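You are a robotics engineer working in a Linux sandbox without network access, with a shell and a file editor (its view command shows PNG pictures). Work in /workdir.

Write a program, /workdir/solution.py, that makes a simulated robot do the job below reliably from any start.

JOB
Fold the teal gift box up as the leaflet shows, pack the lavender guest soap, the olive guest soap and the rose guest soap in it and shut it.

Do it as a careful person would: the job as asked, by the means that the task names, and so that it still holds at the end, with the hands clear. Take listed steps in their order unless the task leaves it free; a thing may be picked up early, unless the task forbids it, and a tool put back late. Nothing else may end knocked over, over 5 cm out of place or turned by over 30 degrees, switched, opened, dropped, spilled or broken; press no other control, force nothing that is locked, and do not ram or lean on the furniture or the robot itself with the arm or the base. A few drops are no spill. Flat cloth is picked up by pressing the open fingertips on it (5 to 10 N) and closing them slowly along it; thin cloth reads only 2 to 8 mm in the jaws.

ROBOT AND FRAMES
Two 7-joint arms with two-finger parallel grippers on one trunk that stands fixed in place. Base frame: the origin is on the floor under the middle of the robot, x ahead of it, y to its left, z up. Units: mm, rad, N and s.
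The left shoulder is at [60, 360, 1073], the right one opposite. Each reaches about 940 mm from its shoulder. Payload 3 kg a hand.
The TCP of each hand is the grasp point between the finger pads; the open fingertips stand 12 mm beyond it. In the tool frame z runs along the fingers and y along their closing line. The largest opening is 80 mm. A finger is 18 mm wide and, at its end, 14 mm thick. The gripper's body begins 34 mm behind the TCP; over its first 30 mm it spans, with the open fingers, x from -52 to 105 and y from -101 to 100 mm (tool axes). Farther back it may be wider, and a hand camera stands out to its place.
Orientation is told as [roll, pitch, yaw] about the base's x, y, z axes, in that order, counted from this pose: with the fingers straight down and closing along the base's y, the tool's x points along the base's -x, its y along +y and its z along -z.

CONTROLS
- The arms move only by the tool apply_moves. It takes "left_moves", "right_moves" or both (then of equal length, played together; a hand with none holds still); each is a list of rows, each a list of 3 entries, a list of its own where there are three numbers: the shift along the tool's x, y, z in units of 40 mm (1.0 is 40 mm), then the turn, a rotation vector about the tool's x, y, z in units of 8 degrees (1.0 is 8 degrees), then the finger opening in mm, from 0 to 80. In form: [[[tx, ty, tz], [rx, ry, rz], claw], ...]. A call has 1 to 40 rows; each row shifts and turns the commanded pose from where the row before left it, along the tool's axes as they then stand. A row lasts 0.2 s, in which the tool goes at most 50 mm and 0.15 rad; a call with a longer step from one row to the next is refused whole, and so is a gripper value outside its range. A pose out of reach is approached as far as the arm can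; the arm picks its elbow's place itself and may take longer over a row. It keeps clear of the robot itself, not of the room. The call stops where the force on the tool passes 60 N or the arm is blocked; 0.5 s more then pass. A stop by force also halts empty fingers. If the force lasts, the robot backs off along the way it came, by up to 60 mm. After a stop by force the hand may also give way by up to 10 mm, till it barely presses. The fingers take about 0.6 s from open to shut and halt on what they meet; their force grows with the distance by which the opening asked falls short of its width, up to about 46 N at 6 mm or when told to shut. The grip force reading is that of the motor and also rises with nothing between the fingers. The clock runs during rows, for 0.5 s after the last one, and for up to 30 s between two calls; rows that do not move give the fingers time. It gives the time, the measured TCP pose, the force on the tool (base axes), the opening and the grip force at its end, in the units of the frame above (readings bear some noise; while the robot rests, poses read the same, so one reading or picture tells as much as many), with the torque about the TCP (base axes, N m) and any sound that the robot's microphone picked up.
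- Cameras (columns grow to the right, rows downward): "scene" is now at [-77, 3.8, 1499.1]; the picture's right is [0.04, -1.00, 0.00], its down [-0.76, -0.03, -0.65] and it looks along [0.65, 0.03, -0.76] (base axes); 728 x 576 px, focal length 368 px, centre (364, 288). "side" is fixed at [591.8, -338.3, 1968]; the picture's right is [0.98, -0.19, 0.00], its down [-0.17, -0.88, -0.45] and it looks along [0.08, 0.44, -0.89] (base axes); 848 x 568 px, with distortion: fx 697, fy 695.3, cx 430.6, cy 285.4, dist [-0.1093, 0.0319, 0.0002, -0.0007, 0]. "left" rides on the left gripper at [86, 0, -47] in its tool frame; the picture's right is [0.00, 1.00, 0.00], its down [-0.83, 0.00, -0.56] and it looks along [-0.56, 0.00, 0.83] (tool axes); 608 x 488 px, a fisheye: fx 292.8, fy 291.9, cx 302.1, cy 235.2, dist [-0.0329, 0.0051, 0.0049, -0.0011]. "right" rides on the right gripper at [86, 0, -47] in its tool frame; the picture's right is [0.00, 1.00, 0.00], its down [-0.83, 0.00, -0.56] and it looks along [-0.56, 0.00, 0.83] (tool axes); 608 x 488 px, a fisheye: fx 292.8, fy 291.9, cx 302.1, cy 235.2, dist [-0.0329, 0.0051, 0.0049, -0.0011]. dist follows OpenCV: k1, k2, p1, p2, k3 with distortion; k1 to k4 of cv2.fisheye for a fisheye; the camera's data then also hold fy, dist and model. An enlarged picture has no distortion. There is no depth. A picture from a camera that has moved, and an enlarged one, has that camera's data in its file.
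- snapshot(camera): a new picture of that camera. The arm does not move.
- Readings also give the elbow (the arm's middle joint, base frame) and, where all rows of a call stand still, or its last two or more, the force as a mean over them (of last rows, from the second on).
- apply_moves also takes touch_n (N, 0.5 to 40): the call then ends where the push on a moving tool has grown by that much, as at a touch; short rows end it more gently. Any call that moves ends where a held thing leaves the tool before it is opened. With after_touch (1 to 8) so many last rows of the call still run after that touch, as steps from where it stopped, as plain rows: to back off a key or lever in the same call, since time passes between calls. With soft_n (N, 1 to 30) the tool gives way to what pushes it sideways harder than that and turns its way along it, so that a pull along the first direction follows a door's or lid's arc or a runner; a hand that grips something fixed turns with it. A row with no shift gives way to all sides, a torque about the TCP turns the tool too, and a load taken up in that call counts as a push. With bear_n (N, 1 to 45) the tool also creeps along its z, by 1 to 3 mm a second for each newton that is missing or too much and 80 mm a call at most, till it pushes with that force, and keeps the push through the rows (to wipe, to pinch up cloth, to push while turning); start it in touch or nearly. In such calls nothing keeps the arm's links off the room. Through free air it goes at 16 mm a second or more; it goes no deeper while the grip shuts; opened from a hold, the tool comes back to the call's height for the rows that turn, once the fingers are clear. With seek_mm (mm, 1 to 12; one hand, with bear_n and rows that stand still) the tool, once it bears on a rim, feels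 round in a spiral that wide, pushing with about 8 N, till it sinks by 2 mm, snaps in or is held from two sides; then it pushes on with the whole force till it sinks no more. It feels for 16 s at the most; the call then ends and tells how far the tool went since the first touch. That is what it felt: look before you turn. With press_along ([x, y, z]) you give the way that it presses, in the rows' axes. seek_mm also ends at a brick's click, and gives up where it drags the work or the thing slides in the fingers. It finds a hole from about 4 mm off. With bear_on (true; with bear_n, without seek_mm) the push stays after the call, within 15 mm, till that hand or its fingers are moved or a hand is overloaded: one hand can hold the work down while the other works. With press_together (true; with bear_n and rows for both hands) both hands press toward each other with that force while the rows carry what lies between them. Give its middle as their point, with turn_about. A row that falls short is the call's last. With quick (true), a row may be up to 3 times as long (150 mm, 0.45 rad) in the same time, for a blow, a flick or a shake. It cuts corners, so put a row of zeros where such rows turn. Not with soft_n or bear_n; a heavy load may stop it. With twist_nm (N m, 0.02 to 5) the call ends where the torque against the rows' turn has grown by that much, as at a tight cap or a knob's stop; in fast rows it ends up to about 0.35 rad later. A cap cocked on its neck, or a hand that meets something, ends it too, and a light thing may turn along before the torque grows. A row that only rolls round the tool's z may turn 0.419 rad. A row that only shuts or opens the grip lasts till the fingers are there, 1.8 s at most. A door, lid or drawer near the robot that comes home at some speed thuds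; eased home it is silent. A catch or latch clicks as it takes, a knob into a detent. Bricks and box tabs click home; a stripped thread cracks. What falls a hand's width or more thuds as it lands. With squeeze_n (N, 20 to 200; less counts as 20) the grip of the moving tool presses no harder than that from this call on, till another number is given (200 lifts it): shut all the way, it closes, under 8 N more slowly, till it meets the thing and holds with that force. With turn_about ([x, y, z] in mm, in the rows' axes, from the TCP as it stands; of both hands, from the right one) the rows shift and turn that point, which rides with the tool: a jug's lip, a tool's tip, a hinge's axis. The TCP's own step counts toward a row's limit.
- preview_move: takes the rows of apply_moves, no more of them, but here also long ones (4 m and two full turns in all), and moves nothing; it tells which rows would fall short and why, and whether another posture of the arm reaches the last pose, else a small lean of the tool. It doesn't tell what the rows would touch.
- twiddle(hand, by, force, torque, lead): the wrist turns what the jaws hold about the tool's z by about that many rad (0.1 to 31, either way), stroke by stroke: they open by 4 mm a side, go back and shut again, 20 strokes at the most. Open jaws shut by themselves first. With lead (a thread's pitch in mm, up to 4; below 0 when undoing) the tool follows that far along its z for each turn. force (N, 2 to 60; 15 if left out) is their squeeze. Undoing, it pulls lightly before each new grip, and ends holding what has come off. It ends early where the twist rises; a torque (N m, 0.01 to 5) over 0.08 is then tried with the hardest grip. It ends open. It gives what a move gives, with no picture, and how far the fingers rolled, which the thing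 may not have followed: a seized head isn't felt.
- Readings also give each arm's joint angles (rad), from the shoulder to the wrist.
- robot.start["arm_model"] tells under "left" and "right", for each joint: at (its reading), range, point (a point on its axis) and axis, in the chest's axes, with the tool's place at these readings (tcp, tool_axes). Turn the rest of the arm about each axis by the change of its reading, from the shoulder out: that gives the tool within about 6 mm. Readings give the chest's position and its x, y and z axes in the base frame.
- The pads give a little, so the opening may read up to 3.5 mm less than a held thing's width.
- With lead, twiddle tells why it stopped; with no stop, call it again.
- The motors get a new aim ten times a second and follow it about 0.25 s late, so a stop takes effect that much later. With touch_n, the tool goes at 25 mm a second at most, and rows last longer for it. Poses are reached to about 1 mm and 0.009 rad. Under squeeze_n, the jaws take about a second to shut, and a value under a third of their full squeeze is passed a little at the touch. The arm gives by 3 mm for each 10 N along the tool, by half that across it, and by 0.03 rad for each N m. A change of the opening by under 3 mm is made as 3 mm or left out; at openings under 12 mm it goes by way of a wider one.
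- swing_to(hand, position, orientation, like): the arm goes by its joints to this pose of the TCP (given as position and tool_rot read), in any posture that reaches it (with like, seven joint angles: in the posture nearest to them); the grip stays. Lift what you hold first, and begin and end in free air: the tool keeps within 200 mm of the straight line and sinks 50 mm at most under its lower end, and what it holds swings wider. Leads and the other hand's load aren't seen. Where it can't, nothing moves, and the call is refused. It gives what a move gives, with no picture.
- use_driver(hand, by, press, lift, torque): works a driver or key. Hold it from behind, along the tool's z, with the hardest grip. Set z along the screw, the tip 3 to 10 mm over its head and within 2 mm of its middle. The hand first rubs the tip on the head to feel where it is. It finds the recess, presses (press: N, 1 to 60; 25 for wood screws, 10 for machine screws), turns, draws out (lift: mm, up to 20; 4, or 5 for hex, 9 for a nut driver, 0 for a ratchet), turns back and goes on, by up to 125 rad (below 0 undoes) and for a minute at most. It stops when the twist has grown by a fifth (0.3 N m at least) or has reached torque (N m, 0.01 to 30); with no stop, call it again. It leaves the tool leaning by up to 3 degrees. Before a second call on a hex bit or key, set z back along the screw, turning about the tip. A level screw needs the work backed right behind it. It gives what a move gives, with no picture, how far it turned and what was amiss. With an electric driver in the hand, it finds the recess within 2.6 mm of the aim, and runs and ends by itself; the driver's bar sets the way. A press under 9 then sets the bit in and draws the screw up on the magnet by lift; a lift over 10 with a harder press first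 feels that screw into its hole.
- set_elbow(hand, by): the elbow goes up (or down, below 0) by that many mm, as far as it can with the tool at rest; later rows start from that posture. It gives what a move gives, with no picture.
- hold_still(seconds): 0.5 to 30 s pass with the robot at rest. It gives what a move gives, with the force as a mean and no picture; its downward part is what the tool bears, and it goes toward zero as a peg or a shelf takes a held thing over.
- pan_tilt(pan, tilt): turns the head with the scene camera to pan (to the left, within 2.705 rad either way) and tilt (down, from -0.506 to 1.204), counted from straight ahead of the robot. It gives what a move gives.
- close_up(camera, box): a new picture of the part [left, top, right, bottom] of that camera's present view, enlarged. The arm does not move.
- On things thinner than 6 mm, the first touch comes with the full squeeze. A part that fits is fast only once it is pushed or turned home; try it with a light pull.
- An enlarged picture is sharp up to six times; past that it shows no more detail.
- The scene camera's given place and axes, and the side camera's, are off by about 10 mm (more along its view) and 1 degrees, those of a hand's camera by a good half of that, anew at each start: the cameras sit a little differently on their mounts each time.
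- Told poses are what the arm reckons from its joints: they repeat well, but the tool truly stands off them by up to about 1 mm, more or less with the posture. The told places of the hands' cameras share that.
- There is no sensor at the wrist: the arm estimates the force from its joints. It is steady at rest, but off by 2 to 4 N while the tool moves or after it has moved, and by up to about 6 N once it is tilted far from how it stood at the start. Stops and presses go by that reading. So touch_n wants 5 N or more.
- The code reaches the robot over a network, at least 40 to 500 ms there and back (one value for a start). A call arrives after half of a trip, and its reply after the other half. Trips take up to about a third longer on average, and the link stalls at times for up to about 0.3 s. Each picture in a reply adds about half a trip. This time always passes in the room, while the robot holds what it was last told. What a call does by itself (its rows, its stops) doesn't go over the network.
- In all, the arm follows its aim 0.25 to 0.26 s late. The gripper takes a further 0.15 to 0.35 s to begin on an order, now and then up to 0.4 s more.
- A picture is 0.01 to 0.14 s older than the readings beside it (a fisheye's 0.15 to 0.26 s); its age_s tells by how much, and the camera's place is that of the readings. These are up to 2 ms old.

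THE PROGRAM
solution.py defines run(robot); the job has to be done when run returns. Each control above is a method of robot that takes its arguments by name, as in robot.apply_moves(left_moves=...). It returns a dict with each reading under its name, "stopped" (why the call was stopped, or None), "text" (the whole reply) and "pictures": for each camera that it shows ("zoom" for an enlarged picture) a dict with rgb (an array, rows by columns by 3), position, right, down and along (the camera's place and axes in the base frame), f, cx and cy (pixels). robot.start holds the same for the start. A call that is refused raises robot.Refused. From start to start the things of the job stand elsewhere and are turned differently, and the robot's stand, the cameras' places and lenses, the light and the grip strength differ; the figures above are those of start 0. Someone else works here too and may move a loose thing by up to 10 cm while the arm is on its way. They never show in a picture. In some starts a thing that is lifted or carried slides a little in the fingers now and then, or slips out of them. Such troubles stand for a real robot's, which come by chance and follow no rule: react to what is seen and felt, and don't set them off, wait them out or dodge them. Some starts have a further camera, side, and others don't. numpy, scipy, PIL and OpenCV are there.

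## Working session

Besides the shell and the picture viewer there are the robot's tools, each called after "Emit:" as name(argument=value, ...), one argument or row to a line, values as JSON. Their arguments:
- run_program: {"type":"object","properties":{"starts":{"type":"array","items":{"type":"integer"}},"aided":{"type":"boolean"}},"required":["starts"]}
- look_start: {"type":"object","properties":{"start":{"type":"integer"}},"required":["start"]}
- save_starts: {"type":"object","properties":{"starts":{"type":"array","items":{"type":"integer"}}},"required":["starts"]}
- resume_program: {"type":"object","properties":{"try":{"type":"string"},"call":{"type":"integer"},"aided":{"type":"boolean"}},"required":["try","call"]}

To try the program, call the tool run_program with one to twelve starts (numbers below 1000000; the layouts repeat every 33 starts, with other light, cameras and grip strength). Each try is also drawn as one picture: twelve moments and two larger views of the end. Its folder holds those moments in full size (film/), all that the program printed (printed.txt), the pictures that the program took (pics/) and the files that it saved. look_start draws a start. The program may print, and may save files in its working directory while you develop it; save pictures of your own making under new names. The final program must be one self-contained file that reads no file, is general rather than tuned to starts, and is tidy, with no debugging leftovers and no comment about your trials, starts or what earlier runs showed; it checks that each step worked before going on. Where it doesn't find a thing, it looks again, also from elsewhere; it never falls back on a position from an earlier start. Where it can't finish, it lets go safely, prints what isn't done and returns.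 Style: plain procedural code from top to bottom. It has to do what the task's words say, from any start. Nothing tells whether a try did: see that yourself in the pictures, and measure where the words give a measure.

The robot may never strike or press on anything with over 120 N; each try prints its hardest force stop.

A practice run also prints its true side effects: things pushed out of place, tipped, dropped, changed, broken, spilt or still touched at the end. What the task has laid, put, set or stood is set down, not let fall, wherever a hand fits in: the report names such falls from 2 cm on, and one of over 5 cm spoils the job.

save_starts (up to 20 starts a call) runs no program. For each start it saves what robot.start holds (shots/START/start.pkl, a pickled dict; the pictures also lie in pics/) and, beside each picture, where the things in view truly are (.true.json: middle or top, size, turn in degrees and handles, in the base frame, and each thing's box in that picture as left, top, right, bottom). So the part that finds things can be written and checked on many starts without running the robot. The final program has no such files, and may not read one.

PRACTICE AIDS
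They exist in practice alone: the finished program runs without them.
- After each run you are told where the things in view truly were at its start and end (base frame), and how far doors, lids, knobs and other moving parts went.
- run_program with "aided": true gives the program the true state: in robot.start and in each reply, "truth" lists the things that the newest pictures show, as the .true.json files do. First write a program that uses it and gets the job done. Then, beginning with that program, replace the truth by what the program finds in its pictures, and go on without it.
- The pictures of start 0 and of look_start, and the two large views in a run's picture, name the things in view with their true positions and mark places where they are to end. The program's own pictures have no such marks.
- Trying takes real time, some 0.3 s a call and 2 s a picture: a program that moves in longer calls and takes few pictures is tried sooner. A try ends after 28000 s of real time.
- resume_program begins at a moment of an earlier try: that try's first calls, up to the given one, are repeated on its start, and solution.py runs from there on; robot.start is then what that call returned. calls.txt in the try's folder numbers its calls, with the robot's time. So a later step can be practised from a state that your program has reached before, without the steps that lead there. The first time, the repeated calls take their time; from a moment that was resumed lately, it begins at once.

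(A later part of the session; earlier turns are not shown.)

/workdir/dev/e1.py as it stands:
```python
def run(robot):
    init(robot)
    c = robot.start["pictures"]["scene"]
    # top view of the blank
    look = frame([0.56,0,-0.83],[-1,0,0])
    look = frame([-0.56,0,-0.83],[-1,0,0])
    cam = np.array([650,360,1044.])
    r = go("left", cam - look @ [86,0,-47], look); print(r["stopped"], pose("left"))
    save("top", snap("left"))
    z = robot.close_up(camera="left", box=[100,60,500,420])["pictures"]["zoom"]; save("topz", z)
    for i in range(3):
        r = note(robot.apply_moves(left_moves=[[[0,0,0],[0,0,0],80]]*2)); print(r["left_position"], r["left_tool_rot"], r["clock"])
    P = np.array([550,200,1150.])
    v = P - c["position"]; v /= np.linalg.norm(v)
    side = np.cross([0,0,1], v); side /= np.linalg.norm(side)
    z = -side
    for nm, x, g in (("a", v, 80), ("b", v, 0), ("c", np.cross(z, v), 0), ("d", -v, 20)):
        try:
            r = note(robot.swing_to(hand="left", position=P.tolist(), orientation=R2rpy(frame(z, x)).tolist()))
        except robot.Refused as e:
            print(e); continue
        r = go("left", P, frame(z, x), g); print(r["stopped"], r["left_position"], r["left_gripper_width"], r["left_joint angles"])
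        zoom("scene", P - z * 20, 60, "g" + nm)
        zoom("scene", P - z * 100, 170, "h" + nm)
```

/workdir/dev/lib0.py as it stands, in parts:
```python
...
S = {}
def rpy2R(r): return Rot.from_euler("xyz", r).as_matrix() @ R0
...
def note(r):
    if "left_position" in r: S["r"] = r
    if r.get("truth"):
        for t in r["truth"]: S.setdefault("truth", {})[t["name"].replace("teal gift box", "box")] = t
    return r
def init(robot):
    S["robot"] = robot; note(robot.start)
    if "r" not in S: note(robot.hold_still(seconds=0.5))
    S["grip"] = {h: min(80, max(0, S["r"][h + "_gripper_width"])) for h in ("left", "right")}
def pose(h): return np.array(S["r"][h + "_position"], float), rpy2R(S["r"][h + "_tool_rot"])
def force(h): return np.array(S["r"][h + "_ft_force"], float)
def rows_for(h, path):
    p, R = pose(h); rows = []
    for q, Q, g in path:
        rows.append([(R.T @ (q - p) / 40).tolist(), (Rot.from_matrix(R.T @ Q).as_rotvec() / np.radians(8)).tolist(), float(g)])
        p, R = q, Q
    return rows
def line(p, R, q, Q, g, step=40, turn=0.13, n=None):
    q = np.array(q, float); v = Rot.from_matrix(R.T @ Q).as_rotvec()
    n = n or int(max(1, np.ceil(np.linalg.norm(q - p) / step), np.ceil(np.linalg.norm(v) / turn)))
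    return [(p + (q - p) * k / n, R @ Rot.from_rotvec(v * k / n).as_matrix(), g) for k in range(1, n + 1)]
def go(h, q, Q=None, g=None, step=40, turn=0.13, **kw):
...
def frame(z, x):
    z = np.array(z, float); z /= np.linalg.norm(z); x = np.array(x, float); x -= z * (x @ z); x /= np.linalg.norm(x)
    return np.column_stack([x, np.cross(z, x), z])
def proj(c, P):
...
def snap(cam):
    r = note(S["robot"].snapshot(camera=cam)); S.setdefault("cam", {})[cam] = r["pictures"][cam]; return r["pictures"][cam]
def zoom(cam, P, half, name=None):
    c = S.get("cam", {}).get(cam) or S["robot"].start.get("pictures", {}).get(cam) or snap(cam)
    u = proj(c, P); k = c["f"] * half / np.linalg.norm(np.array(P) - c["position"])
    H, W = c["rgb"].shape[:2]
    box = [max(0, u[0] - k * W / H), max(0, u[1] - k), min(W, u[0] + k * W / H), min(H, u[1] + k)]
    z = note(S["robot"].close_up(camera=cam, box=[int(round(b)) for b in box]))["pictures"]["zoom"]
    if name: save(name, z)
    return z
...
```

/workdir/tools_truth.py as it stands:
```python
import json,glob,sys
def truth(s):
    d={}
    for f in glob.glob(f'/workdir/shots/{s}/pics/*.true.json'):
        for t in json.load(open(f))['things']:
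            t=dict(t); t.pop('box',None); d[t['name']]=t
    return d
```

View /workdir/pics/a.png

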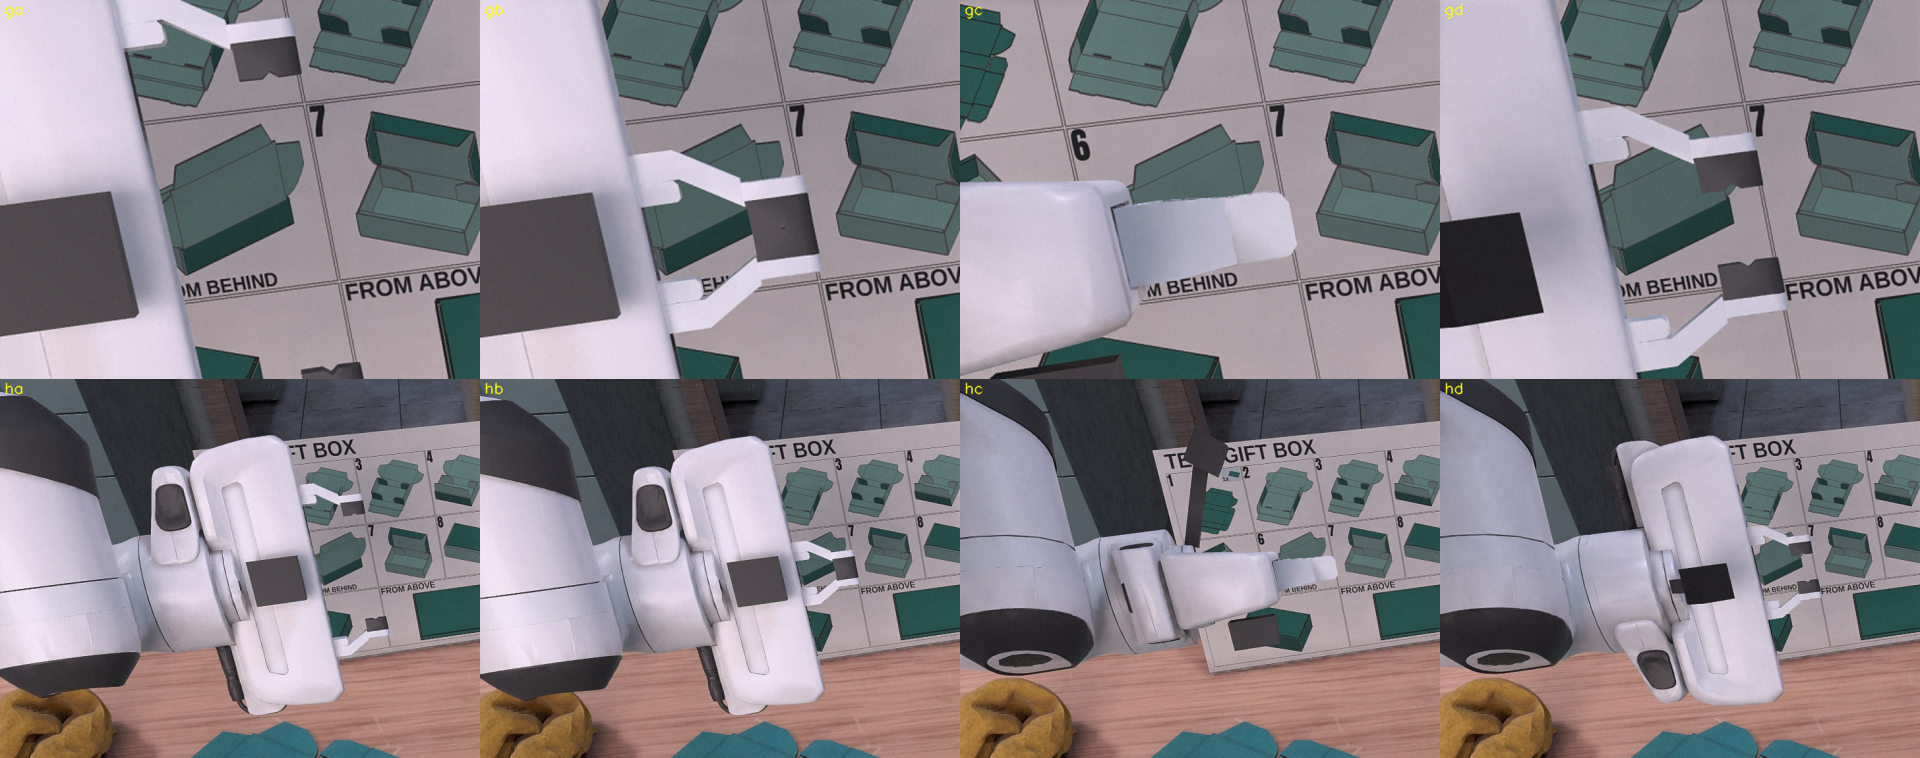

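```bash
cd /workdir/dev; cat > r1.py <<'E'
from lib0 import *
def rect(z,O,U,V,ur,vr,s,grid=10,lab=20):
    u=np.arange(ur[0],ur[1],1/s); v=np.arange(vr[0],vr[1],1/s); uu,vv=np.meshgrid(u,v)
    P=O+uu[...,None]*U+vv[...,None]*V; q=proj(z,P).astype(np.float32)
    im=cv2.remap(z['rgb'],q[...,0],q[...,1],cv2.INTER_CUBIC)[...,::-1].copy(); ov=im.copy()
    for a in range(int(np.ceil(ur[0]/grid))*grid,ur[1],grid):
        cv2.line(ov,(int((a-ur[0])*s),0),(int((a-ur[0])*s),9999),(0,0,255) if a==0 else (255,255,0),1)
        if a%lab==0: cv2.putText(im,str(a),(int((a-ur[0])*s),12),0,0.4,(0,255,255),1);cv2.putText(ov,str(a),(int((a-ur[0])*s),12),0,0.4,(0,255,255),1)
    for a in range(int(np.ceil(vr[0]/grid))*grid,vr[1],grid):
        cv2.line(ov,(0,int((a-vr[0])*s)),(9999,int((a-vr[0])*s)),(0,0,255) if a==0 else (255,255,0),1)
        if a%lab==0: cv2.putText(im,str(a),(0,int((a-vr[0])*s)),0,0.4,(0,255,255),1);cv2.putText(ov,str(a),(0,int((a-vr[0])*s)),0,0.4,(0,255,255),1)
    return cv2.addWeighted(im,0.75,ov,0.25,0)
if __name__=='__main__':
  out=[]
  for n,ax,ur,vr,s,g,l in (('gd',1,(-60,20),(-45,45),7,5,10),('gc',0,(-60,20),(-45,45),7,5,10),('hc',0,(-260,20),(-160,155),2,20,40),('hd',1,(-260,20),(-160,155),2,20,40)):
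    z,r,t=pickle.load(open(f'../runs/003_start0/{n}.pkl','rb'))
    R=rpy2R(r['left_tool_rot']); out.append(rect(z,np.array(r['left_position']),R[:,2],R[:,ax],ur,vr,s,g,l)[:630,:560])
  cv2.imwrite('../pics/a.png',np.vstack([np.hstack(out[:2]),np.hstack(out[2:])]))
  z,r,t=pickle.load(open(f'../runs/003_start0/top.pkl','rb'))
  a=np.radians(-25.3)
  cv2.imwrite('../pics/b.png',rect(z,np.array([627,318.3,746.]),np.array([np.cos(a),np.sin(a),0]),np.array([-np.sin(a),np.cos(a),0]),(-170,170),(-190,290),2.5,20,20))
E
python3 r1.py
```

```text
(no output)
```

View /workdir/pics/a.png

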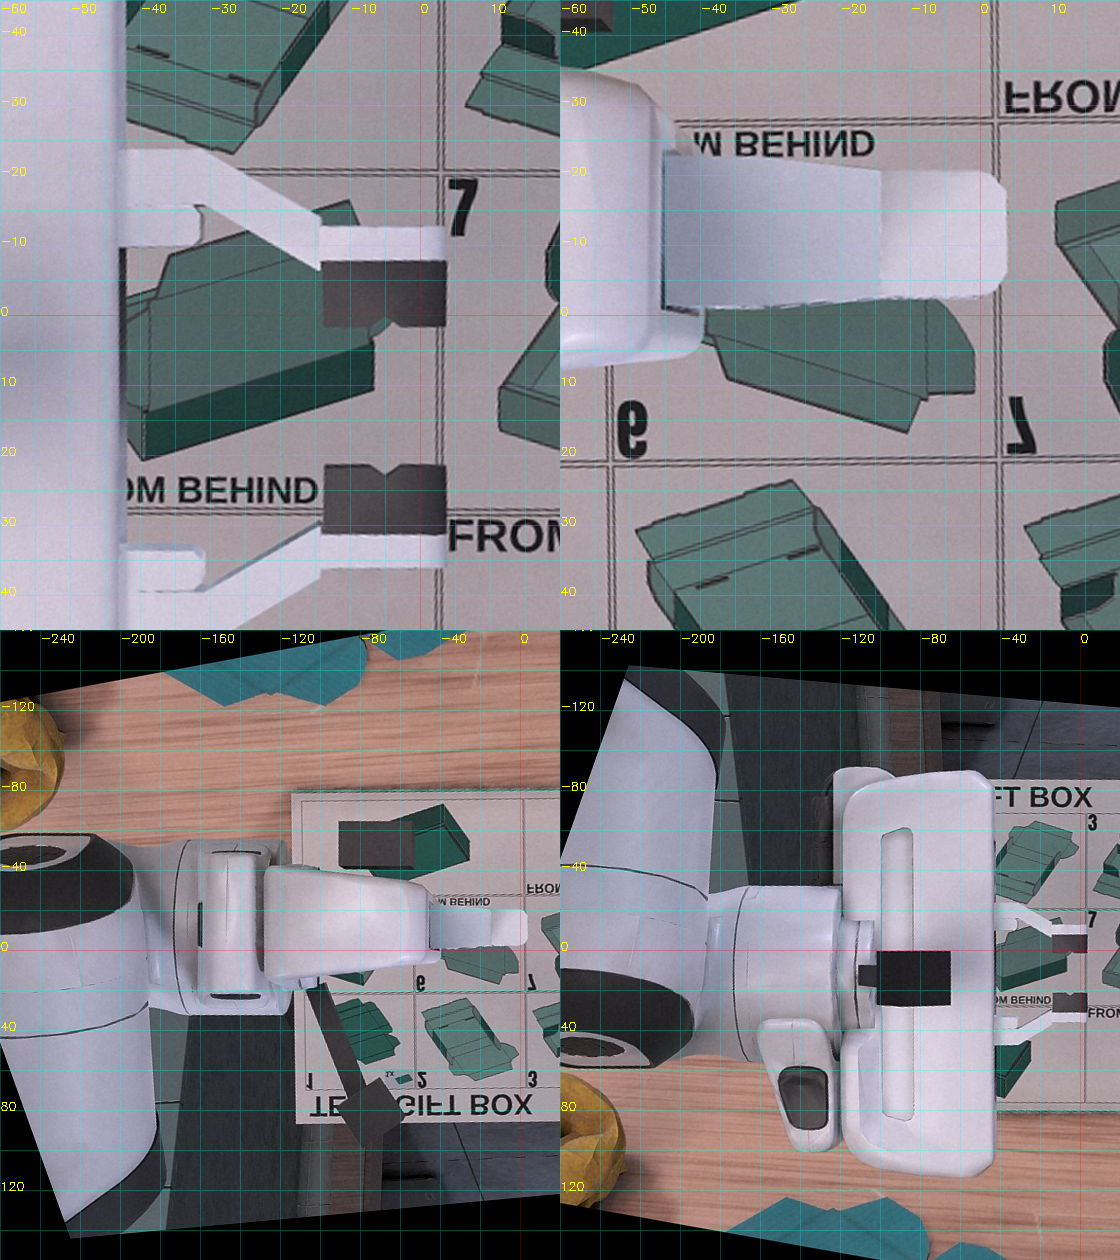

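View /workdir/pics/b.png

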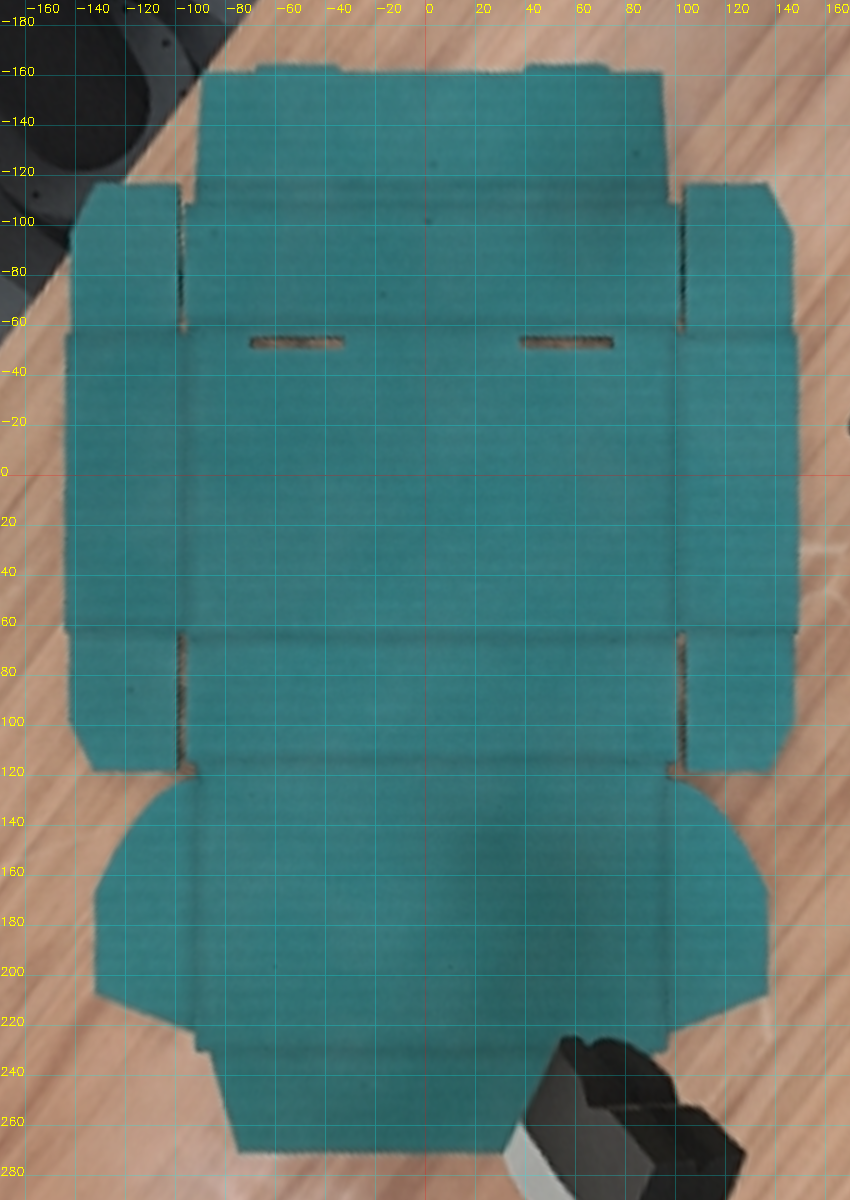

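```bash
cd /workdir/dev; cat >> lib0.py <<'E'
ABBR = {"left side":"LS","right side":"RS","left front ear":"LFE","right front ear":"RFE","left back ear":"LBE","right back ear":"RBE","front wall":"FW","wall top":"WT","inner wall":"IW","back wall":"BW","lid":"LID","left lid wing":"LW","right lid wing":"RW","lid flap":"FL"}
def angles():
    T = {t["name"].replace("teal gift box", "box"): t for t in S["r"].get("truth") or []}
    s = " ".join(f"{a}={T['box '+k]['now']:.0f}" for k, a in ABBR.items() if "box " + k in T and abs(T['box '+k]['now']) > 0.4)
    if "box" in T: s += f" box={[int(v) for v in T['box']['centre']]} {T['box']['yaw']:.0f} t{T['box']['tilt']}"
    return s
def true_box():
    T = S["truth"]; c = np.array(T["box"]["centre"]); a = np.radians(T["box"]["yaw"])
    S["B"] = (np.array([c[0], c[1], c[2] - 1.5]), Rot.from_euler("z", a).as_matrix())
def W(p): return S["B"][0] + S["B"][1] @ np.array(p, float)
def Wv(p): return S["B"][1] @ np.array(p, float)
def L(p): return S["B"][1].T @ (np.array(p, float) - S["B"][0])
def Lv(p): return S["B"][1].T @ np.array(p, float)
def rep(tag, h, pt=(0, 0, 12)):
    p, R = pose(h)
    snd = [l for l in S["r"]["text"].split("\n") if "sound" in l.lower() or "click" in l.lower()]
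    print(tag, np.round(L(p + R @ np.array(pt, float)), 1), "F", np.round(Lv(force(h)), 1), angles(), S["r"]["stopped"] or "", *snd)
E
cat > e2.py <<'E'
def run(robot):
    init(robot); true_box()
    t = np.radians(35)
    RH = frame(Wv([-np.sin(t), 0, -np.cos(t)]), Wv([0, -1, 0]))
    RH = frame(Wv([-np.sin(t), 0, -np.cos(t)]), Wv([1, 0, 0]))
    go("right", W([50, 0, 200]), RH, 0)
    RL = frame([0, 0, -1], Wv([0, -1, 0]))
    go("left", W([-175, 0, 60]), RL, 0)
    snap("scene"); true_box()
    go("right", W([50, 0, 30]))
    r = go("right", W([50, 0, 5]), touch_n=6); rep("touch", "right"); print(r["text"][:300])
    r = note(robot.apply_moves(right_moves=[[[0,0,0],[0,0,0],0]]*5, bear_n=12, bear_on=True, press_along=(RH.T@[0,0,-1]).tolist())); rep("bear", "right")
    go("left", W([-165, 0, 25]))
    go("left", W([-165, 0, 5]), touch_n=5, step=2); rep("table", "left")
    z0 = L(pose("left")[0])[2] + 0.8
    go("left", W([-165, 0, z0])); rep("up", "left")
    go("left", W([-150, 0, z0]), touch_n=5, step=1); rep("edge", "left")
    p0 = L(pose("left")[0])
    zoom("scene", W([-100, 0, 20]), 100, "z0")
    for a in (2, 4, 8, 15, 25, 35, 45):
        s = np.radians(a)
        go("left", W(p0 + [48 * (1 - np.cos(s)) + 1, 0, 48 * np.sin(s)]), step=2); rep(f"arc{a}", "left")
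    zoom("scene", W([-100, 0, 20]), 100, "z1")
    go("left", W([-180, 0, 60])); rep("off", "left")
    note(robot.hold_still(seconds=10)); rep("wait", "left")
E
cat lib0.py e2.py > ../solution.py
```

```text
(no output)
```

Emit:
run_program(
  starts=[3],
  aided=true,
)

```text
start 3: the program ran to its end; ended at 48 s after 21 calls; force stops 0; side effects: gift box is still touched; picture: runs/004_start3/film.png
truly, at the start (base frame, mm): teal gift box middle [502.0, -53.0, 750.0], turned -85.0 degrees; lavender guest soap middle [589.0, -343.0, 769.0], turned 93.0 degrees; teal gift box inside top [504.0, -53.0, 751.0], turned -85.0 degrees; olive guest soap middle [517.0, -342.0, 769.0], turned 90.0 degrees; rose guest soap middle [445.0, -341.0, 769.0], turned 87.0 degrees; soap drying board middle [517.0, -342.0, 753.0], turned 90.0 degrees; hand towel middle [384.0, -671.0, 1181.0], its own corners [[267.0, -643.0, 1053.0], [495.0, -712.0, 1055.0], [499.0, -689.0, 1063.0], [273.0, -633.0, 1064.0]], 6% lying open; teal gift box front wall middle [417.0, -60.0, 750.0], turned to -0.0 degrees (shut 90.0, open 0.0); teal gift box wall top middle [389.0, -62.0, 750.0], turned to -0.0 degrees (shut 90.0, open 0.0); teal gift box left side middle [493.0, 67.0, 750.0], turned to 0.0 degrees (shut 90.0, open 0.0); teal gift box back wall middle [588.0, -46.0, 750.0], turned to -0.0 degrees (shut 90.0, open 0.0); teal gift box left front ear middle [405.0, 60.0, 750.0], turned to -0.0 degrees (shut 90.0, open 0.0); teal gift box inner wall middle [363.0, -64.0, 750.0], turned to -0.0 degrees (shut 90.0, open 0.0); teal gift box left back ear middle [577.0, 74.0, 750.0], turned to 0.0 degrees (shut 90.0, open 0.0); teal gift box right side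 middle [512.0, -173.0, 750.0], turned to 0.0 degrees (shut 90.0, open 0.0); teal gift box right front ear middle [425.0, -180.0, 750.0], turned to -0.0 degrees (shut 90.0, open 0.0)
truly, at the end (base frame, mm): teal gift box middle [503.0, -54.0, 750.0], turned -85.0 degrees; lavender guest soap middle [589.0, -343.0, 769.0], turned 93.0 degrees; teal gift box inside top [504.0, -54.0, 751.0], turned -85.0 degrees; olive guest soap middle [517.0, -342.0, 769.0], turned 90.0 degrees; rose guest soap middle [445.0, -341.0, 769.0], turned 87.0 degrees; teal gift box right side middle [513.0, -174.0, 750.0], turned to 0.8 degrees (shut 90.0, open 0.0); teal gift box left side middle [493.0, 66.0, 753.0], turned to 8.3 degrees (shut 90.0, open 0.0); teal gift box back wall middle [588.0, -47.0, 750.0], turned to 0.0 degrees (shut 90.0, open 0.0); teal gift box front wall middle [417.0, -61.0, 750.0], turned to 0.0 degrees (shut 90.0, open 0.0); teal gift box right back ear middle [598.0, -167.0, 750.0], turned to 0.0 degrees (shut 90.0, open 0.0); teal gift box right front ear middle [425.0, -181.0, 750.0], turned to 0.0 degrees (shut 90.0, open 0.0); teal gift box left front ear middle [406.0, 59.0, 753.0], turned to 0.0 degrees (shut 90.0, open 0.0); teal gift box left back ear middle [578.0, 73.0, 753.0], turned to 0.0 degrees (shut 90.0, open 0.0); teal gift box wall top middle [390.0, -63.0, 750.0], turned to -0.0 degrees (shut 90.0, open 0.0); teal gift box inner wall middle [363.0, -65.0, 750.0], turned to -0.0 degrees (shut 90.0, open 0.0); teal gift box lid middle [669.0, -41.0, 750.0], turned to -0.0 degrees (shut 90.0, open 0.0)
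truly, parts that move: teal gift box front wall turns from 90 (shut) to 0 (open) degrees: -0 at the start, -0 to -0 on the way, 0 at the end; teal gift box wall top turns from 90 (shut) to 0 (open) degrees: -0 at the start, -0 to -0 on the way, -0 at the end; teal gift box left side turns from 90 (shut) to 0 (open) degrees: 0 at the start, 0 to 20.9 on the way, 8.3 at the end; teal gift box back wall turns from 90 (shut) to 0 (open) degrees: -0 at the start, -0 to -0 on the way, 0 at the end; teal gift box left front ear turns from 90 (shut) to 0 (open) degrees: -0 at the start, -0 to -0 on the way, 0 at the end; teal gift box inner wall turns from 90 (shut) to 0 (open) degrees: -0 at the start, -0 to -0 on the way, -0 at the end; teal gift box left back ear turns from 90 (shut) to 0 (open) degrees: 0 at the start, 0 to 0 on the way, 0 at the end; teal gift box right side turns from 90 (shut) to 0 (open) degrees: 0 at the start, 0 to 0.8 on the way, 0.8 at the end
touch [43.5  0.8  8. ] F [-1.7 -4.4  3.6]  box=[502, -53, 750] -85 t0 stopped in row 1 (right hand): the force on the tool changed by as much as was asked; the commanded pose now lies on the row's line, as far along as the tool got
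clock: 11.9
left_position: [486.8, 121.5, 808.4]
left_tool_rot: [0.002, 0.002, 0.089]
left_ft_force: [-0.7, -0.9, 0.1]
left_moment: [0.08, -0.28, -0.08]
left_gripper_width: 0.0
left_grasp_force: 29.0
left_joint angles: [0.483, 0.344, 0.023, 2.424, -0.019, 0.377, 0.613]
left_elbow: [221.9, 273.0, 134
bear [43.4  0.8  7.8] F [-2.  -5.8 11.2]  box=[502, -53, 750] -85 t0 
table [-165.     0.5    0.3] F [-0.3 -0.3  1.1]  box=[502, -53, 750] -85 t0 stopped in row 8 (left hand): the force on the tool changed by as much as was asked; the commanded pose now lies on the row's line, as far along as the tool got
up [-165.5   -0.9    0.7] F [-0.6 -0.7  1.3]  box=[502, -53, 750] -85 t0 
edge [-156.8    0.3    1.7] F [0.2 0.1 0. ]  box=[502, -54, 750] -85 t0 stopped in row 13 (left hand): the force on the tool changed by as much as was asked; the commanded pose now lies on the row's line, as far along as the tool got
arc2 [-156.3    0.2    2.6] F [-0.4  0.5 -0.9] LS=1 box=[502, -54, 750] -85 t0 
arc4 [-156.     0.3    4.4] F [-2.5 -0.3 -1.5] LS=3 box=[502, -54, 750] -85 t0 
arc8 [-155.5    0.5    8.4] F [-1.7  0.8 -2.5] LS=8 box=[503, -54, 750] -85 t0 
arc15 [-154.8    0.3   13.9] F [-1.9 -0.1 -3.5] LS=12 box=[502, -54, 750] -85 t0 
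arc25 [-1.523e+02  1.000e-01  2.140e+01] F [-4.1 -0.2 -3. ] LS=21 RS=1 box=[503, -54, 751] -85 t0 
arc35 [-145.1   -0.2   30.8] F [ 1.4 -1.5  0.2] LS=8 RS=1 box=[503, -54, 750] -85 t0 
arc45 [-141.5    0.9   36. ] F [ 1.6 -1.5  0.2] LS=8 RS=1 box=[503, -54, 750] -85 t0 
off [-180.3   -0.5   48. ] F [ 1.3 -0.6  0.2] LS=8 RS=1 box=[503, -54, 750] -85 t0 
wait [-180.3   -0.3   47.8] F [ 1.4 -0.5  0.4] LS=8 RS=1 box=[503, -54, 750] -85 t0
```

```bash
cd /workdir/dev; cat > r2.py <<'E'
from lib0 import *
import sys; sys.path.append('..')
from tools_truth import truth
out=[]
s_=0.36
for s in range(20):
    p=pickle.load(open(f'../shots/{s}/start.pkl','rb')); c=p['pictures']['scene']; z=truth(s)['teal gift box']['centre'][2]
    X=np.arange(1200,250,-1/s_); Y=np.arange(850,-550,-1/s_); yy,xx=np.meshgrid(Y,X)
    q=proj(c,np.stack([xx,yy,xx*0+z],-1)).astype(np.float32)
    im=cv2.remap(c['rgb'],q[...,0],q[...,1],cv2.INTER_LINEAR)[...,::-1].copy()
    f=lambda x,y:(int((850-y)*s_),int((1200-x)*s_))
    for y in(360,-360): cv2.circle(im,f(60,y),int(780*s_),(0,0,255),1)
    for x in (400,600,800): cv2.line(im,f(x,850),f(x,-550),(255,255,255),1)
    for y in (0,200): cv2.line(im,f(1200,y),f(250,y),(255,255,255),1)
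    cv2.putText(im,str(s),(5,25),0,0.9,(0,255,255),2); out.append(im)
cv2.imwrite('../pics/a.png',np.vstack([np.hstack(out[i:i+4]) for i in range(0,20,4)]))
E
python3 r2.py
```

```text
(no output)
```

View /workdir/pics/a.png

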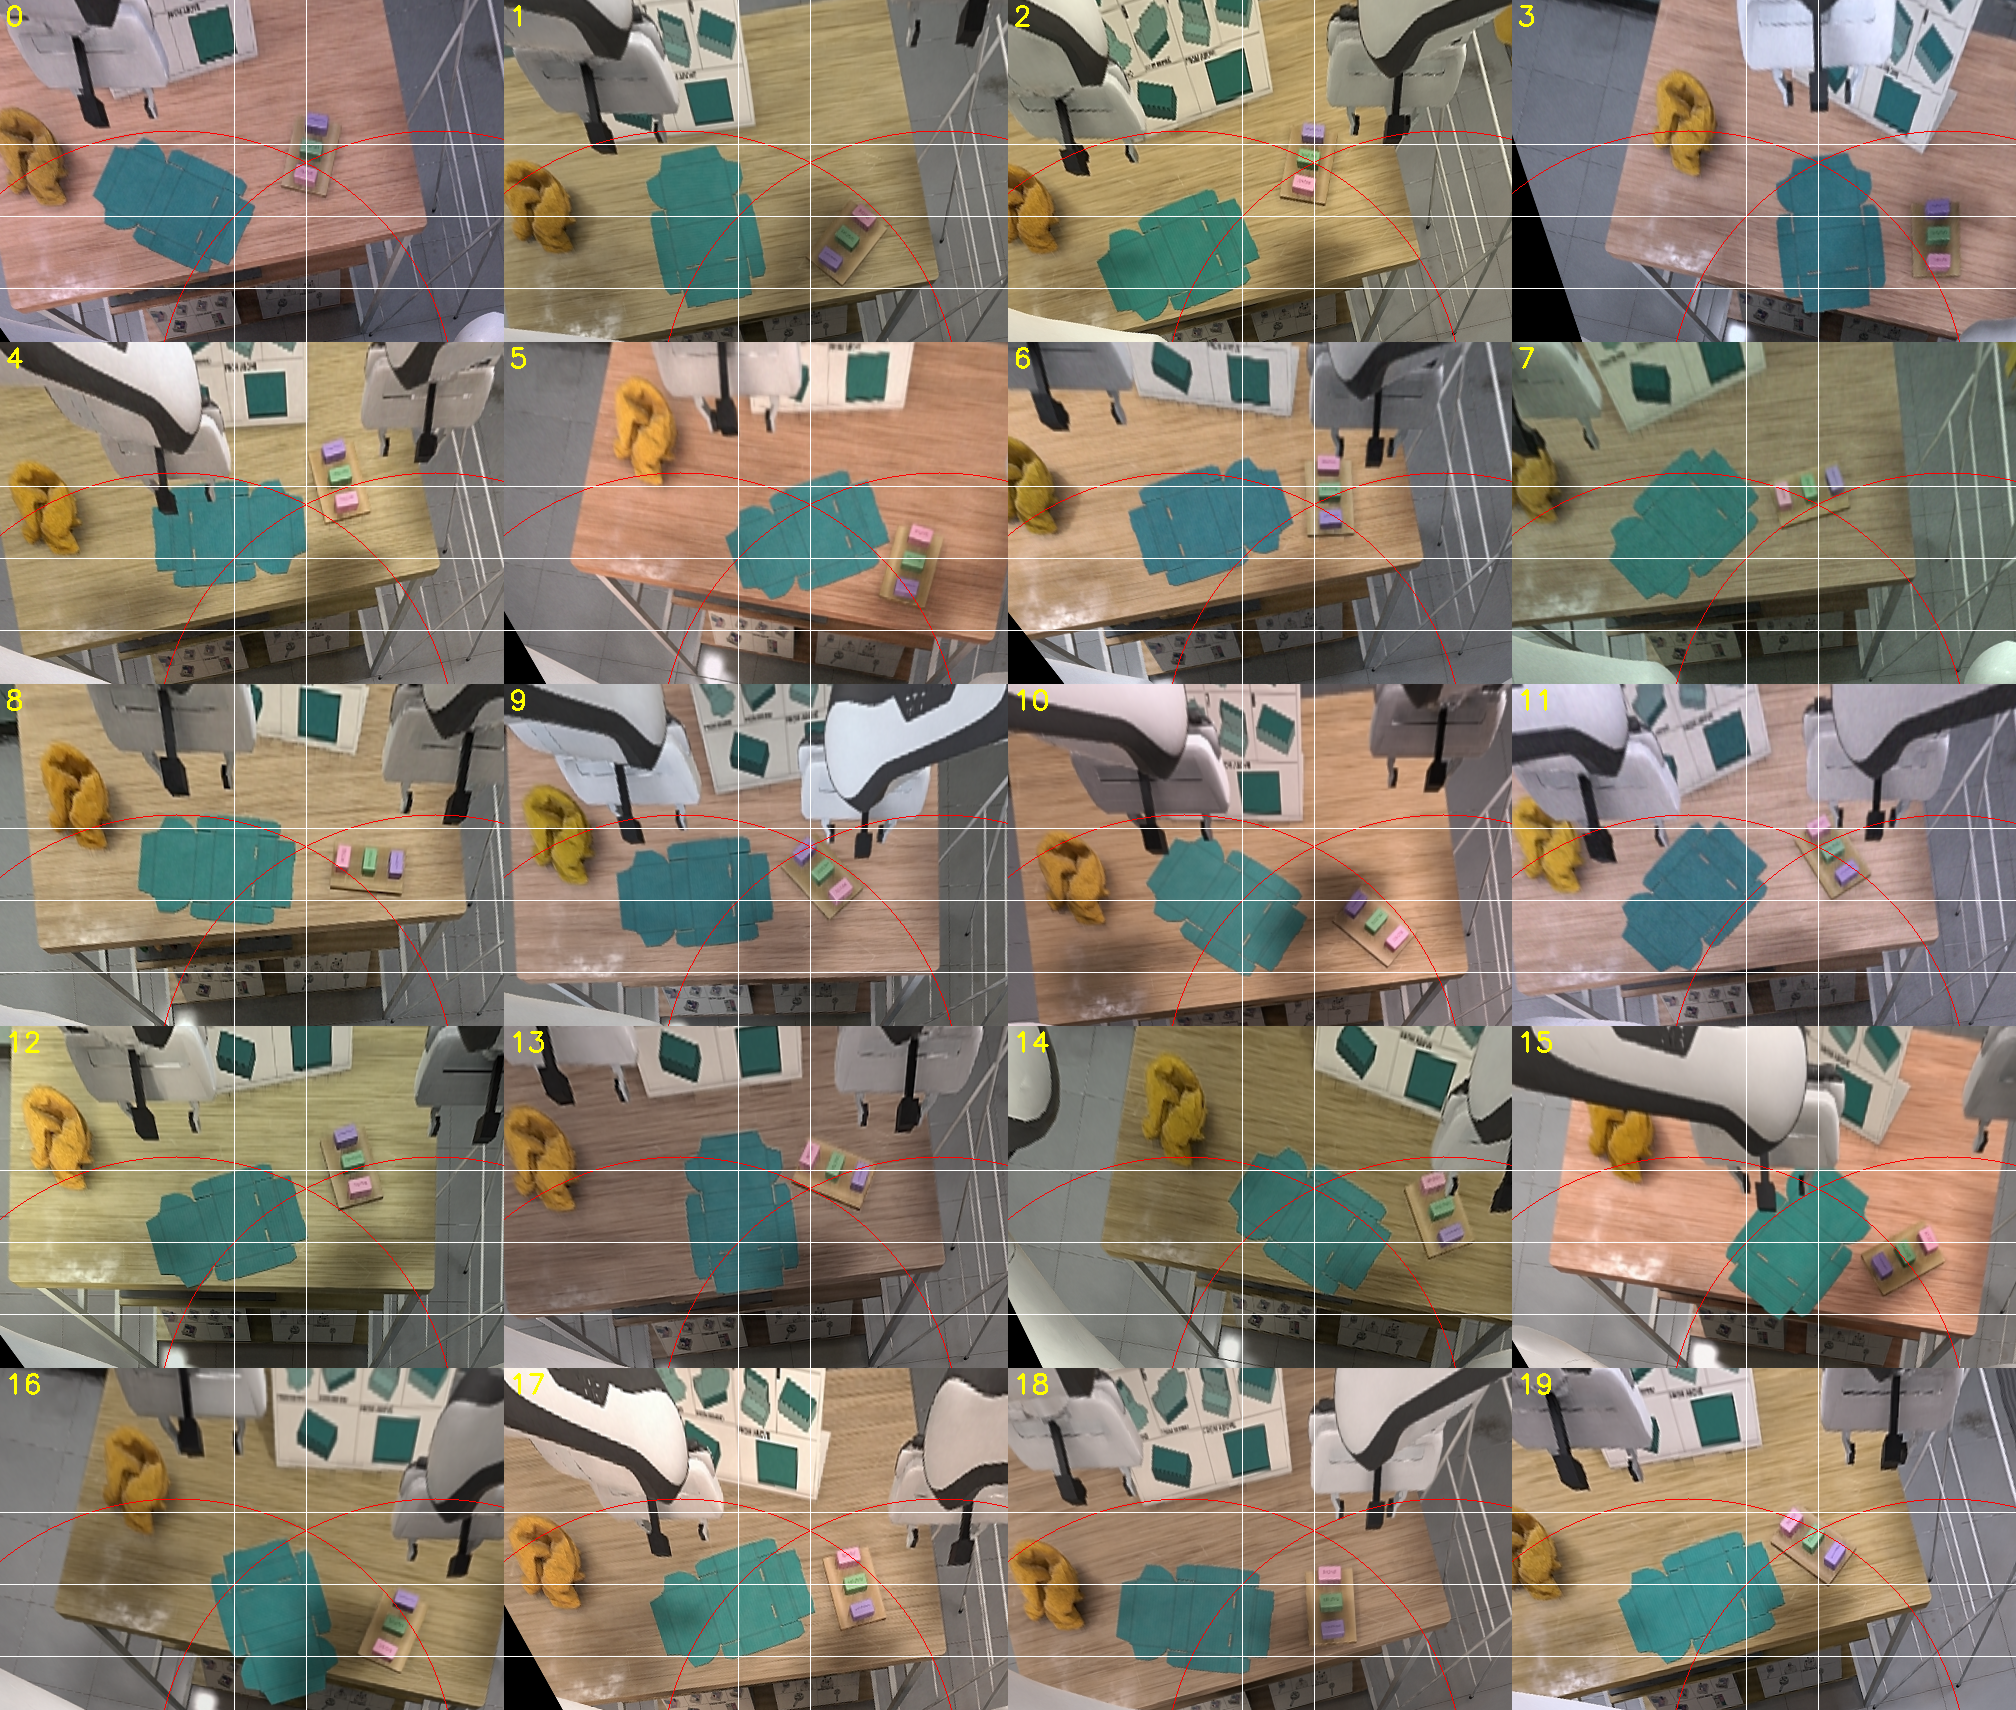

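```bash
cd /workdir/dev; cat >> lib0.py <<'E'
np.set_printoptions(suppress=True, precision=1, linewidth=200)
TIP = np.array([0, 0, 12.0])
def att(cam, lx=0, ly=0):
    """box-frame attitude: camera heading (deg from box +x), lean of the wrist toward box x / y (deg)"""
    z = -np.array([np.tan(np.radians(lx)), np.tan(np.radians(ly)), 1.0])
    return frame(z, [np.cos(np.radians(cam)), np.sin(np.radians(cam)), 0])
def tip(h, p, A=None, g=None, pt=TIP, **kw):
    Q = pose(h)[1] if A is None else S["B"][1] @ A
    return go(h, W(p) - Q @ np.array(pt, float), Q, g, **kw)
def tips(h, pts, A, g=None, pt=TIP, step=8, **kw):
    p, R = pose(h); path = []
    if g is None: g = S["grip"][h]
    S["grip"][h] = g
    for k, q in enumerate(pts):
        Q = S["B"][1] @ (A[k] if isinstance(A, list) else A)
        q = W(q) - Q @ np.array(pt, float)
        path += line(p, R, q, Q, g, step); p, R = q, Q
    for i in range(0, len(path), 40):
        r = note(S["robot"].apply_moves(**{h + "_moves": rows_for(h, path[i:i + 40])}, **kw))
        if r["stopped"]: break
    return r
def at(h, pt=TIP):
    p, R = pose(h); return L(p + R @ np.array(pt, float))
def bear(h, n):
    return note(S["robot"].apply_moves(**{h + "_moves": [[[0,0,0],[0,0,0],S["grip"][h]]]*5}, bear_n=n, bear_on=True, press_along=(pose(h)[1].T@[0,0,-1]).tolist()))
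def hold(h, x, y, A, g, n=25, zt=70):
    tips(h, [[*at(h)[:2], max(zt, at(h)[2])], [x, y, zt], [x, y, 12]], A, g, step=30)
    tip(h, [x, y, 0], A, touch_n=6); bear(h, n); rep("hold", h)
E
cat > e3.py <<'E'
def raise_side(h, s, tests):
    A = att(0 if s > 0 else 180, 0); E = (-9, 0, 12)
    tips(h, [[s*155, 0, 70], [s*155, 0, 8]], A, 0, E, step=30)
    tip(h, [s*155, 0, -5], A, pt=E, touch_n=5, step=2); rep("table", h, E)
    z0 = at(h, E)[2] + 0.2
    tip(h, [s*138, 0, z0], A, pt=E, touch_n=6, step=1); rep("edge", h, E)
    p0 = at(h, E)
    for a in (6, 12, 18, 22):
        a = np.radians(a)
        tip(h, [p0[0] - s * (48 * (1 - np.cos(a)) + 1.5 + 1.5*np.sin(a)), 0, z0 + 48 * np.sin(a)], A, pt=E, step=2); rep("arc", h, E)
    tips(h, [[s*155, 0, 18], [s*155, 0, 2]], A, pt=E); rep("off", h, E)
    A = att(0 if s > 0 else 180, s * 12)
    tips(h, [[s*150, 0, 5.5], [s*141, 0, 6], [s*136, 0, 14], [s*128, 0, 24], [s*115, 0, 30]], A, pt=E, step=3); rep("up", h, E)
    for a in tests:
        t = np.radians(a)
        tips(h, [[s*(96.5 + 38*np.cos(t) + 1.5*np.sin(t)), 0, 1.5 + 38*np.sin(t) - 1.5*np.cos(t)]], A, pt=E, step=4); rep(f"to{a}", h, E)
        tips(h, [[s*135, 0, 30]], A, pt=E, step=6); rep("  back", h, E)
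    note(S["robot"].hold_still(seconds=20)); rep("wait", h)
def run(robot):
    init(robot); true_box()
    tip("left", [-175, 0, 100], att(180), 0)
    tip("right", [50, 0, 150], att(0, 12), 50)
    snap("scene"); true_box()
    hold("right", 22, 0, att(0, 12), 50)
    raise_side("left", -1, (60, 75, 90, 90, 105, 120))
    zoom("scene", W([-50, 0, 20]), 150, "z0")
E
cat lib0.py e3.py > ../solution.py
```

```text
(no output)
```

Emit:
run_program(
  starts=[3],
  aided=true,
)

```text
start 3: the program ran to its end; ended at 89 s after 29 calls; force stops 0; side effects: gift box is still touched; picture: runs/005_start3/film.png
truly, at the start (base frame, mm): teal gift box middle [502.0, -53.0, 750.0], turned -85.0 degrees; lavender guest soap middle [589.0, -343.0, 769.0], turned 93.0 degrees; teal gift box inside top [504.0, -53.0, 751.0], turned -85.0 degrees; olive guest soap middle [517.0, -342.0, 769.0], turned 90.0 degrees; rose guest soap middle [445.0, -341.0, 769.0], turned 87.0 degrees; soap drying board middle [517.0, -342.0, 753.0], turned 90.0 degrees; hand towel middle [384.0, -671.0, 1181.0], its own corners [[267.0, -643.0, 1053.0], [495.0, -712.0, 1055.0], [499.0, -689.0, 1063.0], [273.0, -633.0, 1064.0]], 6% lying open; teal gift box front wall middle [417.0, -60.0, 750.0], turned to -0.0 degrees (shut 90.0, open 0.0); teal gift box wall top middle [389.0, -62.0, 750.0], turned to -0.0 degrees (shut 90.0, open 0.0); teal gift box left side middle [493.0, 67.0, 750.0], turned to 0.0 degrees (shut 90.0, open 0.0); teal gift box back wall middle [588.0, -46.0, 750.0], turned to -0.0 degrees (shut 90.0, open 0.0); teal gift box left front ear middle [405.0, 60.0, 750.0], turned to -0.0 degrees (shut 90.0, open 0.0); teal gift box inner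 wall middle [363.0, -64.0, 750.0], turned to -0.0 degrees (shut 90.0, open 0.0); teal gift box left back ear middle [577.0, 74.0, 750.0], turned to 0.0 degrees (shut 90.0, open 0.0); teal gift box right side middle [512.0, -173.0, 750.0], turned to 0.0 degrees (shut 90.0, open 0.0); teal gift box right front ear middle [425.0, -180.0, 750.0], turned to -0.0 degrees (shut 90.0, open 0.0)
truly, at the end (base frame, mm): teal gift box middle [504.0, -52.0, 750.0], turned -85.0 degrees; lavender guest soap middle [589.0, -343.0, 769.0], turned 93.0 degrees; teal gift box inside top [506.0, -52.0, 751.0], turned -85.0 degrees; olive guest soap middle [517.0, -342.0, 769.0], turned 90.0 degrees; rose guest soap middle [445.0, -341.0, 769.0], turned 87.0 degrees; teal gift box left side middle [494.0, 68.0, 750.0], turned to 0.8 degrees (shut 90.0, open 0.0); teal gift box back wall middle [589.0, -45.0, 750.0], turned to 0.0 degrees (shut 90.0, open 0.0); teal gift box front wall middle [418.0, -59.0, 750.0], turned to 0.0 degrees (shut 90.0, open 0.0); teal gift box left front ear middle [407.0, 61.0, 750.0], turned to 0.0 degrees (shut 90.0, open 0.0); teal gift box right side middle [514.0, -173.0, 750.0], turned to 0.0 degrees (shut 90.0, open 0.0); teal gift box left back ear middle [579.0, 75.0, 750.0], turned to 0.0 degrees (shut 90.0, open 0.0); teal gift box wall top middle [391.0, -62.0, 750.0], turned to -0.0 degrees (shut 90.0, open 0.0); teal gift box right back ear middle [599.0, -165.0, 750.0], turned to 0.0 degrees (shut 90.0, open 0.0); teal gift box right front ear middle [427.0, -180.0, 750.0], turned to -0.0 degrees (shut 90.0, open 0.0); teal gift box inner wall middle [364.0, -64.0, 750.0], turned to -0.0 degrees (shut 90.0, open 0.0); teal gift box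 lid middle [670.0, -39.0, 750.0], turned to -0.0 degrees (shut 90.0, open 0.0)
truly, parts that move: teal gift box front wall turns from 90 (shut) to 0 (open) degrees: -0 at the start, -0 to -0 on the way, 0 at the end; teal gift box wall top turns from 90 (shut) to 0 (open) degrees: -0 at the start, -0 to -0 on the way, -0 at the end; teal gift box left side turns from 90 (shut) to 0 (open) degrees: 0 at the start, 0 to 3.7 on the way, 0.8 at the end; teal gift box back wall turns from 90 (shut) to 0 (open) degrees: -0 at the start, -0 to -0 on the way, 0 at the end; teal gift box left front ear turns from 90 (shut) to 0 (open) degrees: -0 at the start, -0 to -0 on the way, 0 at the end; teal gift box inner wall turns from 90 (shut) to 0 (open) degrees: -0 at the start, -0 to -0 on the way, -0 at the end; teal gift box left back ear turns from 90 (shut) to 0 (open) degrees: 0 at the start, 0 to 0 on the way, 0 at the end; teal gift box right side turns from 90 (shut) to 0 (open) degrees: 0 at the start, 0 to 0 on the way, 0 at the end
hold [22.1  0.6  4.4] F [  0.2 -10.5  24.7]  box=[502, -53, 750] -85 t0 
table [-154.7    1.1    0.4] F [ 0.4 -0.4  0.2]  box=[502, -53, 750] -85 t0 stopped in row 6 (left hand): the force on the tool changed by as much as was asked; the commanded pose now lies on the row's line, as far along as the tool got
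edge [-144.5   -0.8    0.6] F [-0.1 -1.5  0.2]  box=[503, -53, 750] -85 t0 stopped in row 14 (left hand): the force on the tool changed by as much as was asked; the commanded pose now lies on the row's line, as far along as the tool got
arc [-144.1    0.2    4.8] F [-3.8 -3.1 -0.9] LS=4 box=[503, -53, 750] -85 t0 
arc [-139.6    0.2   11.1] F [-0.2 -1.6 -0.4] LS=1 box=[503, -53, 750] -85 t0 
arc [-140.5   -0.2   15. ] F [ 0.4 -0.3  0.8] LS=1 box=[503, -53, 750] -85 t0 
arc [-139.2    0.4   19.4] F [ 0.6 -1.2  0.9] LS=1 box=[503, -53, 750] -85 t0 
off [-154.8   -0.3    1.7] F [ 1.2 -0.7  0.6] LS=1 box=[503, -53, 750] -85 t0 
up [-115.1    0.3   29.6] F [ 0.8 -1.3 -0.9] LS=1 box=[503, -53, 750] -85 t0 
to60 [-116.4    0.3   34.3] F [ 1.7 -1.5 -0.7] LS=1 box=[503, -53, 750] -85 t0 
  back [-136.3   -0.1   29.5] F [ 1.4 -0.7 -1. ] LS=1 box=[503, -53, 750] -85 t0 
to75 [-107.1   -0.2   37.2] F [ 0.7 -1.1  0. ] LS=1 box=[503, -53, 750] -85 t0 
  back [-135.2    0.3   30.3] F [ 0.7 -0.2 -0.8] LS=1 box=[503, -53, 750] -85 t0 
to90 [-97.7   0.4  38.9] F [-0.2  0.4 -0.8] LS=1 box=[503, -53, 750] -85 t0 
  back [-135.7   -0.9   30.6] F [ 0.7 -1.4 -1.1] LS=1 box=[503, -53, 750] -85 t0 
to90 [-97.8   0.2  39.3] F [ 0.3 -0.6  0. ] LS=1 box=[503, -53, 750] -85 t0 
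  back [-135.2    0.3   29.9] F [ 0.2 -1.2  0.4] LS=1 box=[503, -52, 750] -85 t0 
to105 [-87.5   0.4  38.8] F [ 0.8 -0.9  0.7] LS=1 box=[503, -52, 750] -85 t0 
  back [-135.5    0.1   30.6] F [ 1.  -0.5  0.2] LS=1 box=[504, -52, 750] -85 t0 
to120 [-78.6   0.4  34.3] F [-0.2 -0.4 -0.9] LS=1 box=[504, -52, 750] -85 t0 
  back [-134.5    0.5   30. ] F [ 0.7 -0.1 -0.1] LS=1 box=[504, -52, 750] -85 t0 
wait [-143.2    0.2   28. ] F [ 0.5 -0.2  0. ] LS=1 box=[504, -52, 750] -85 t0
```

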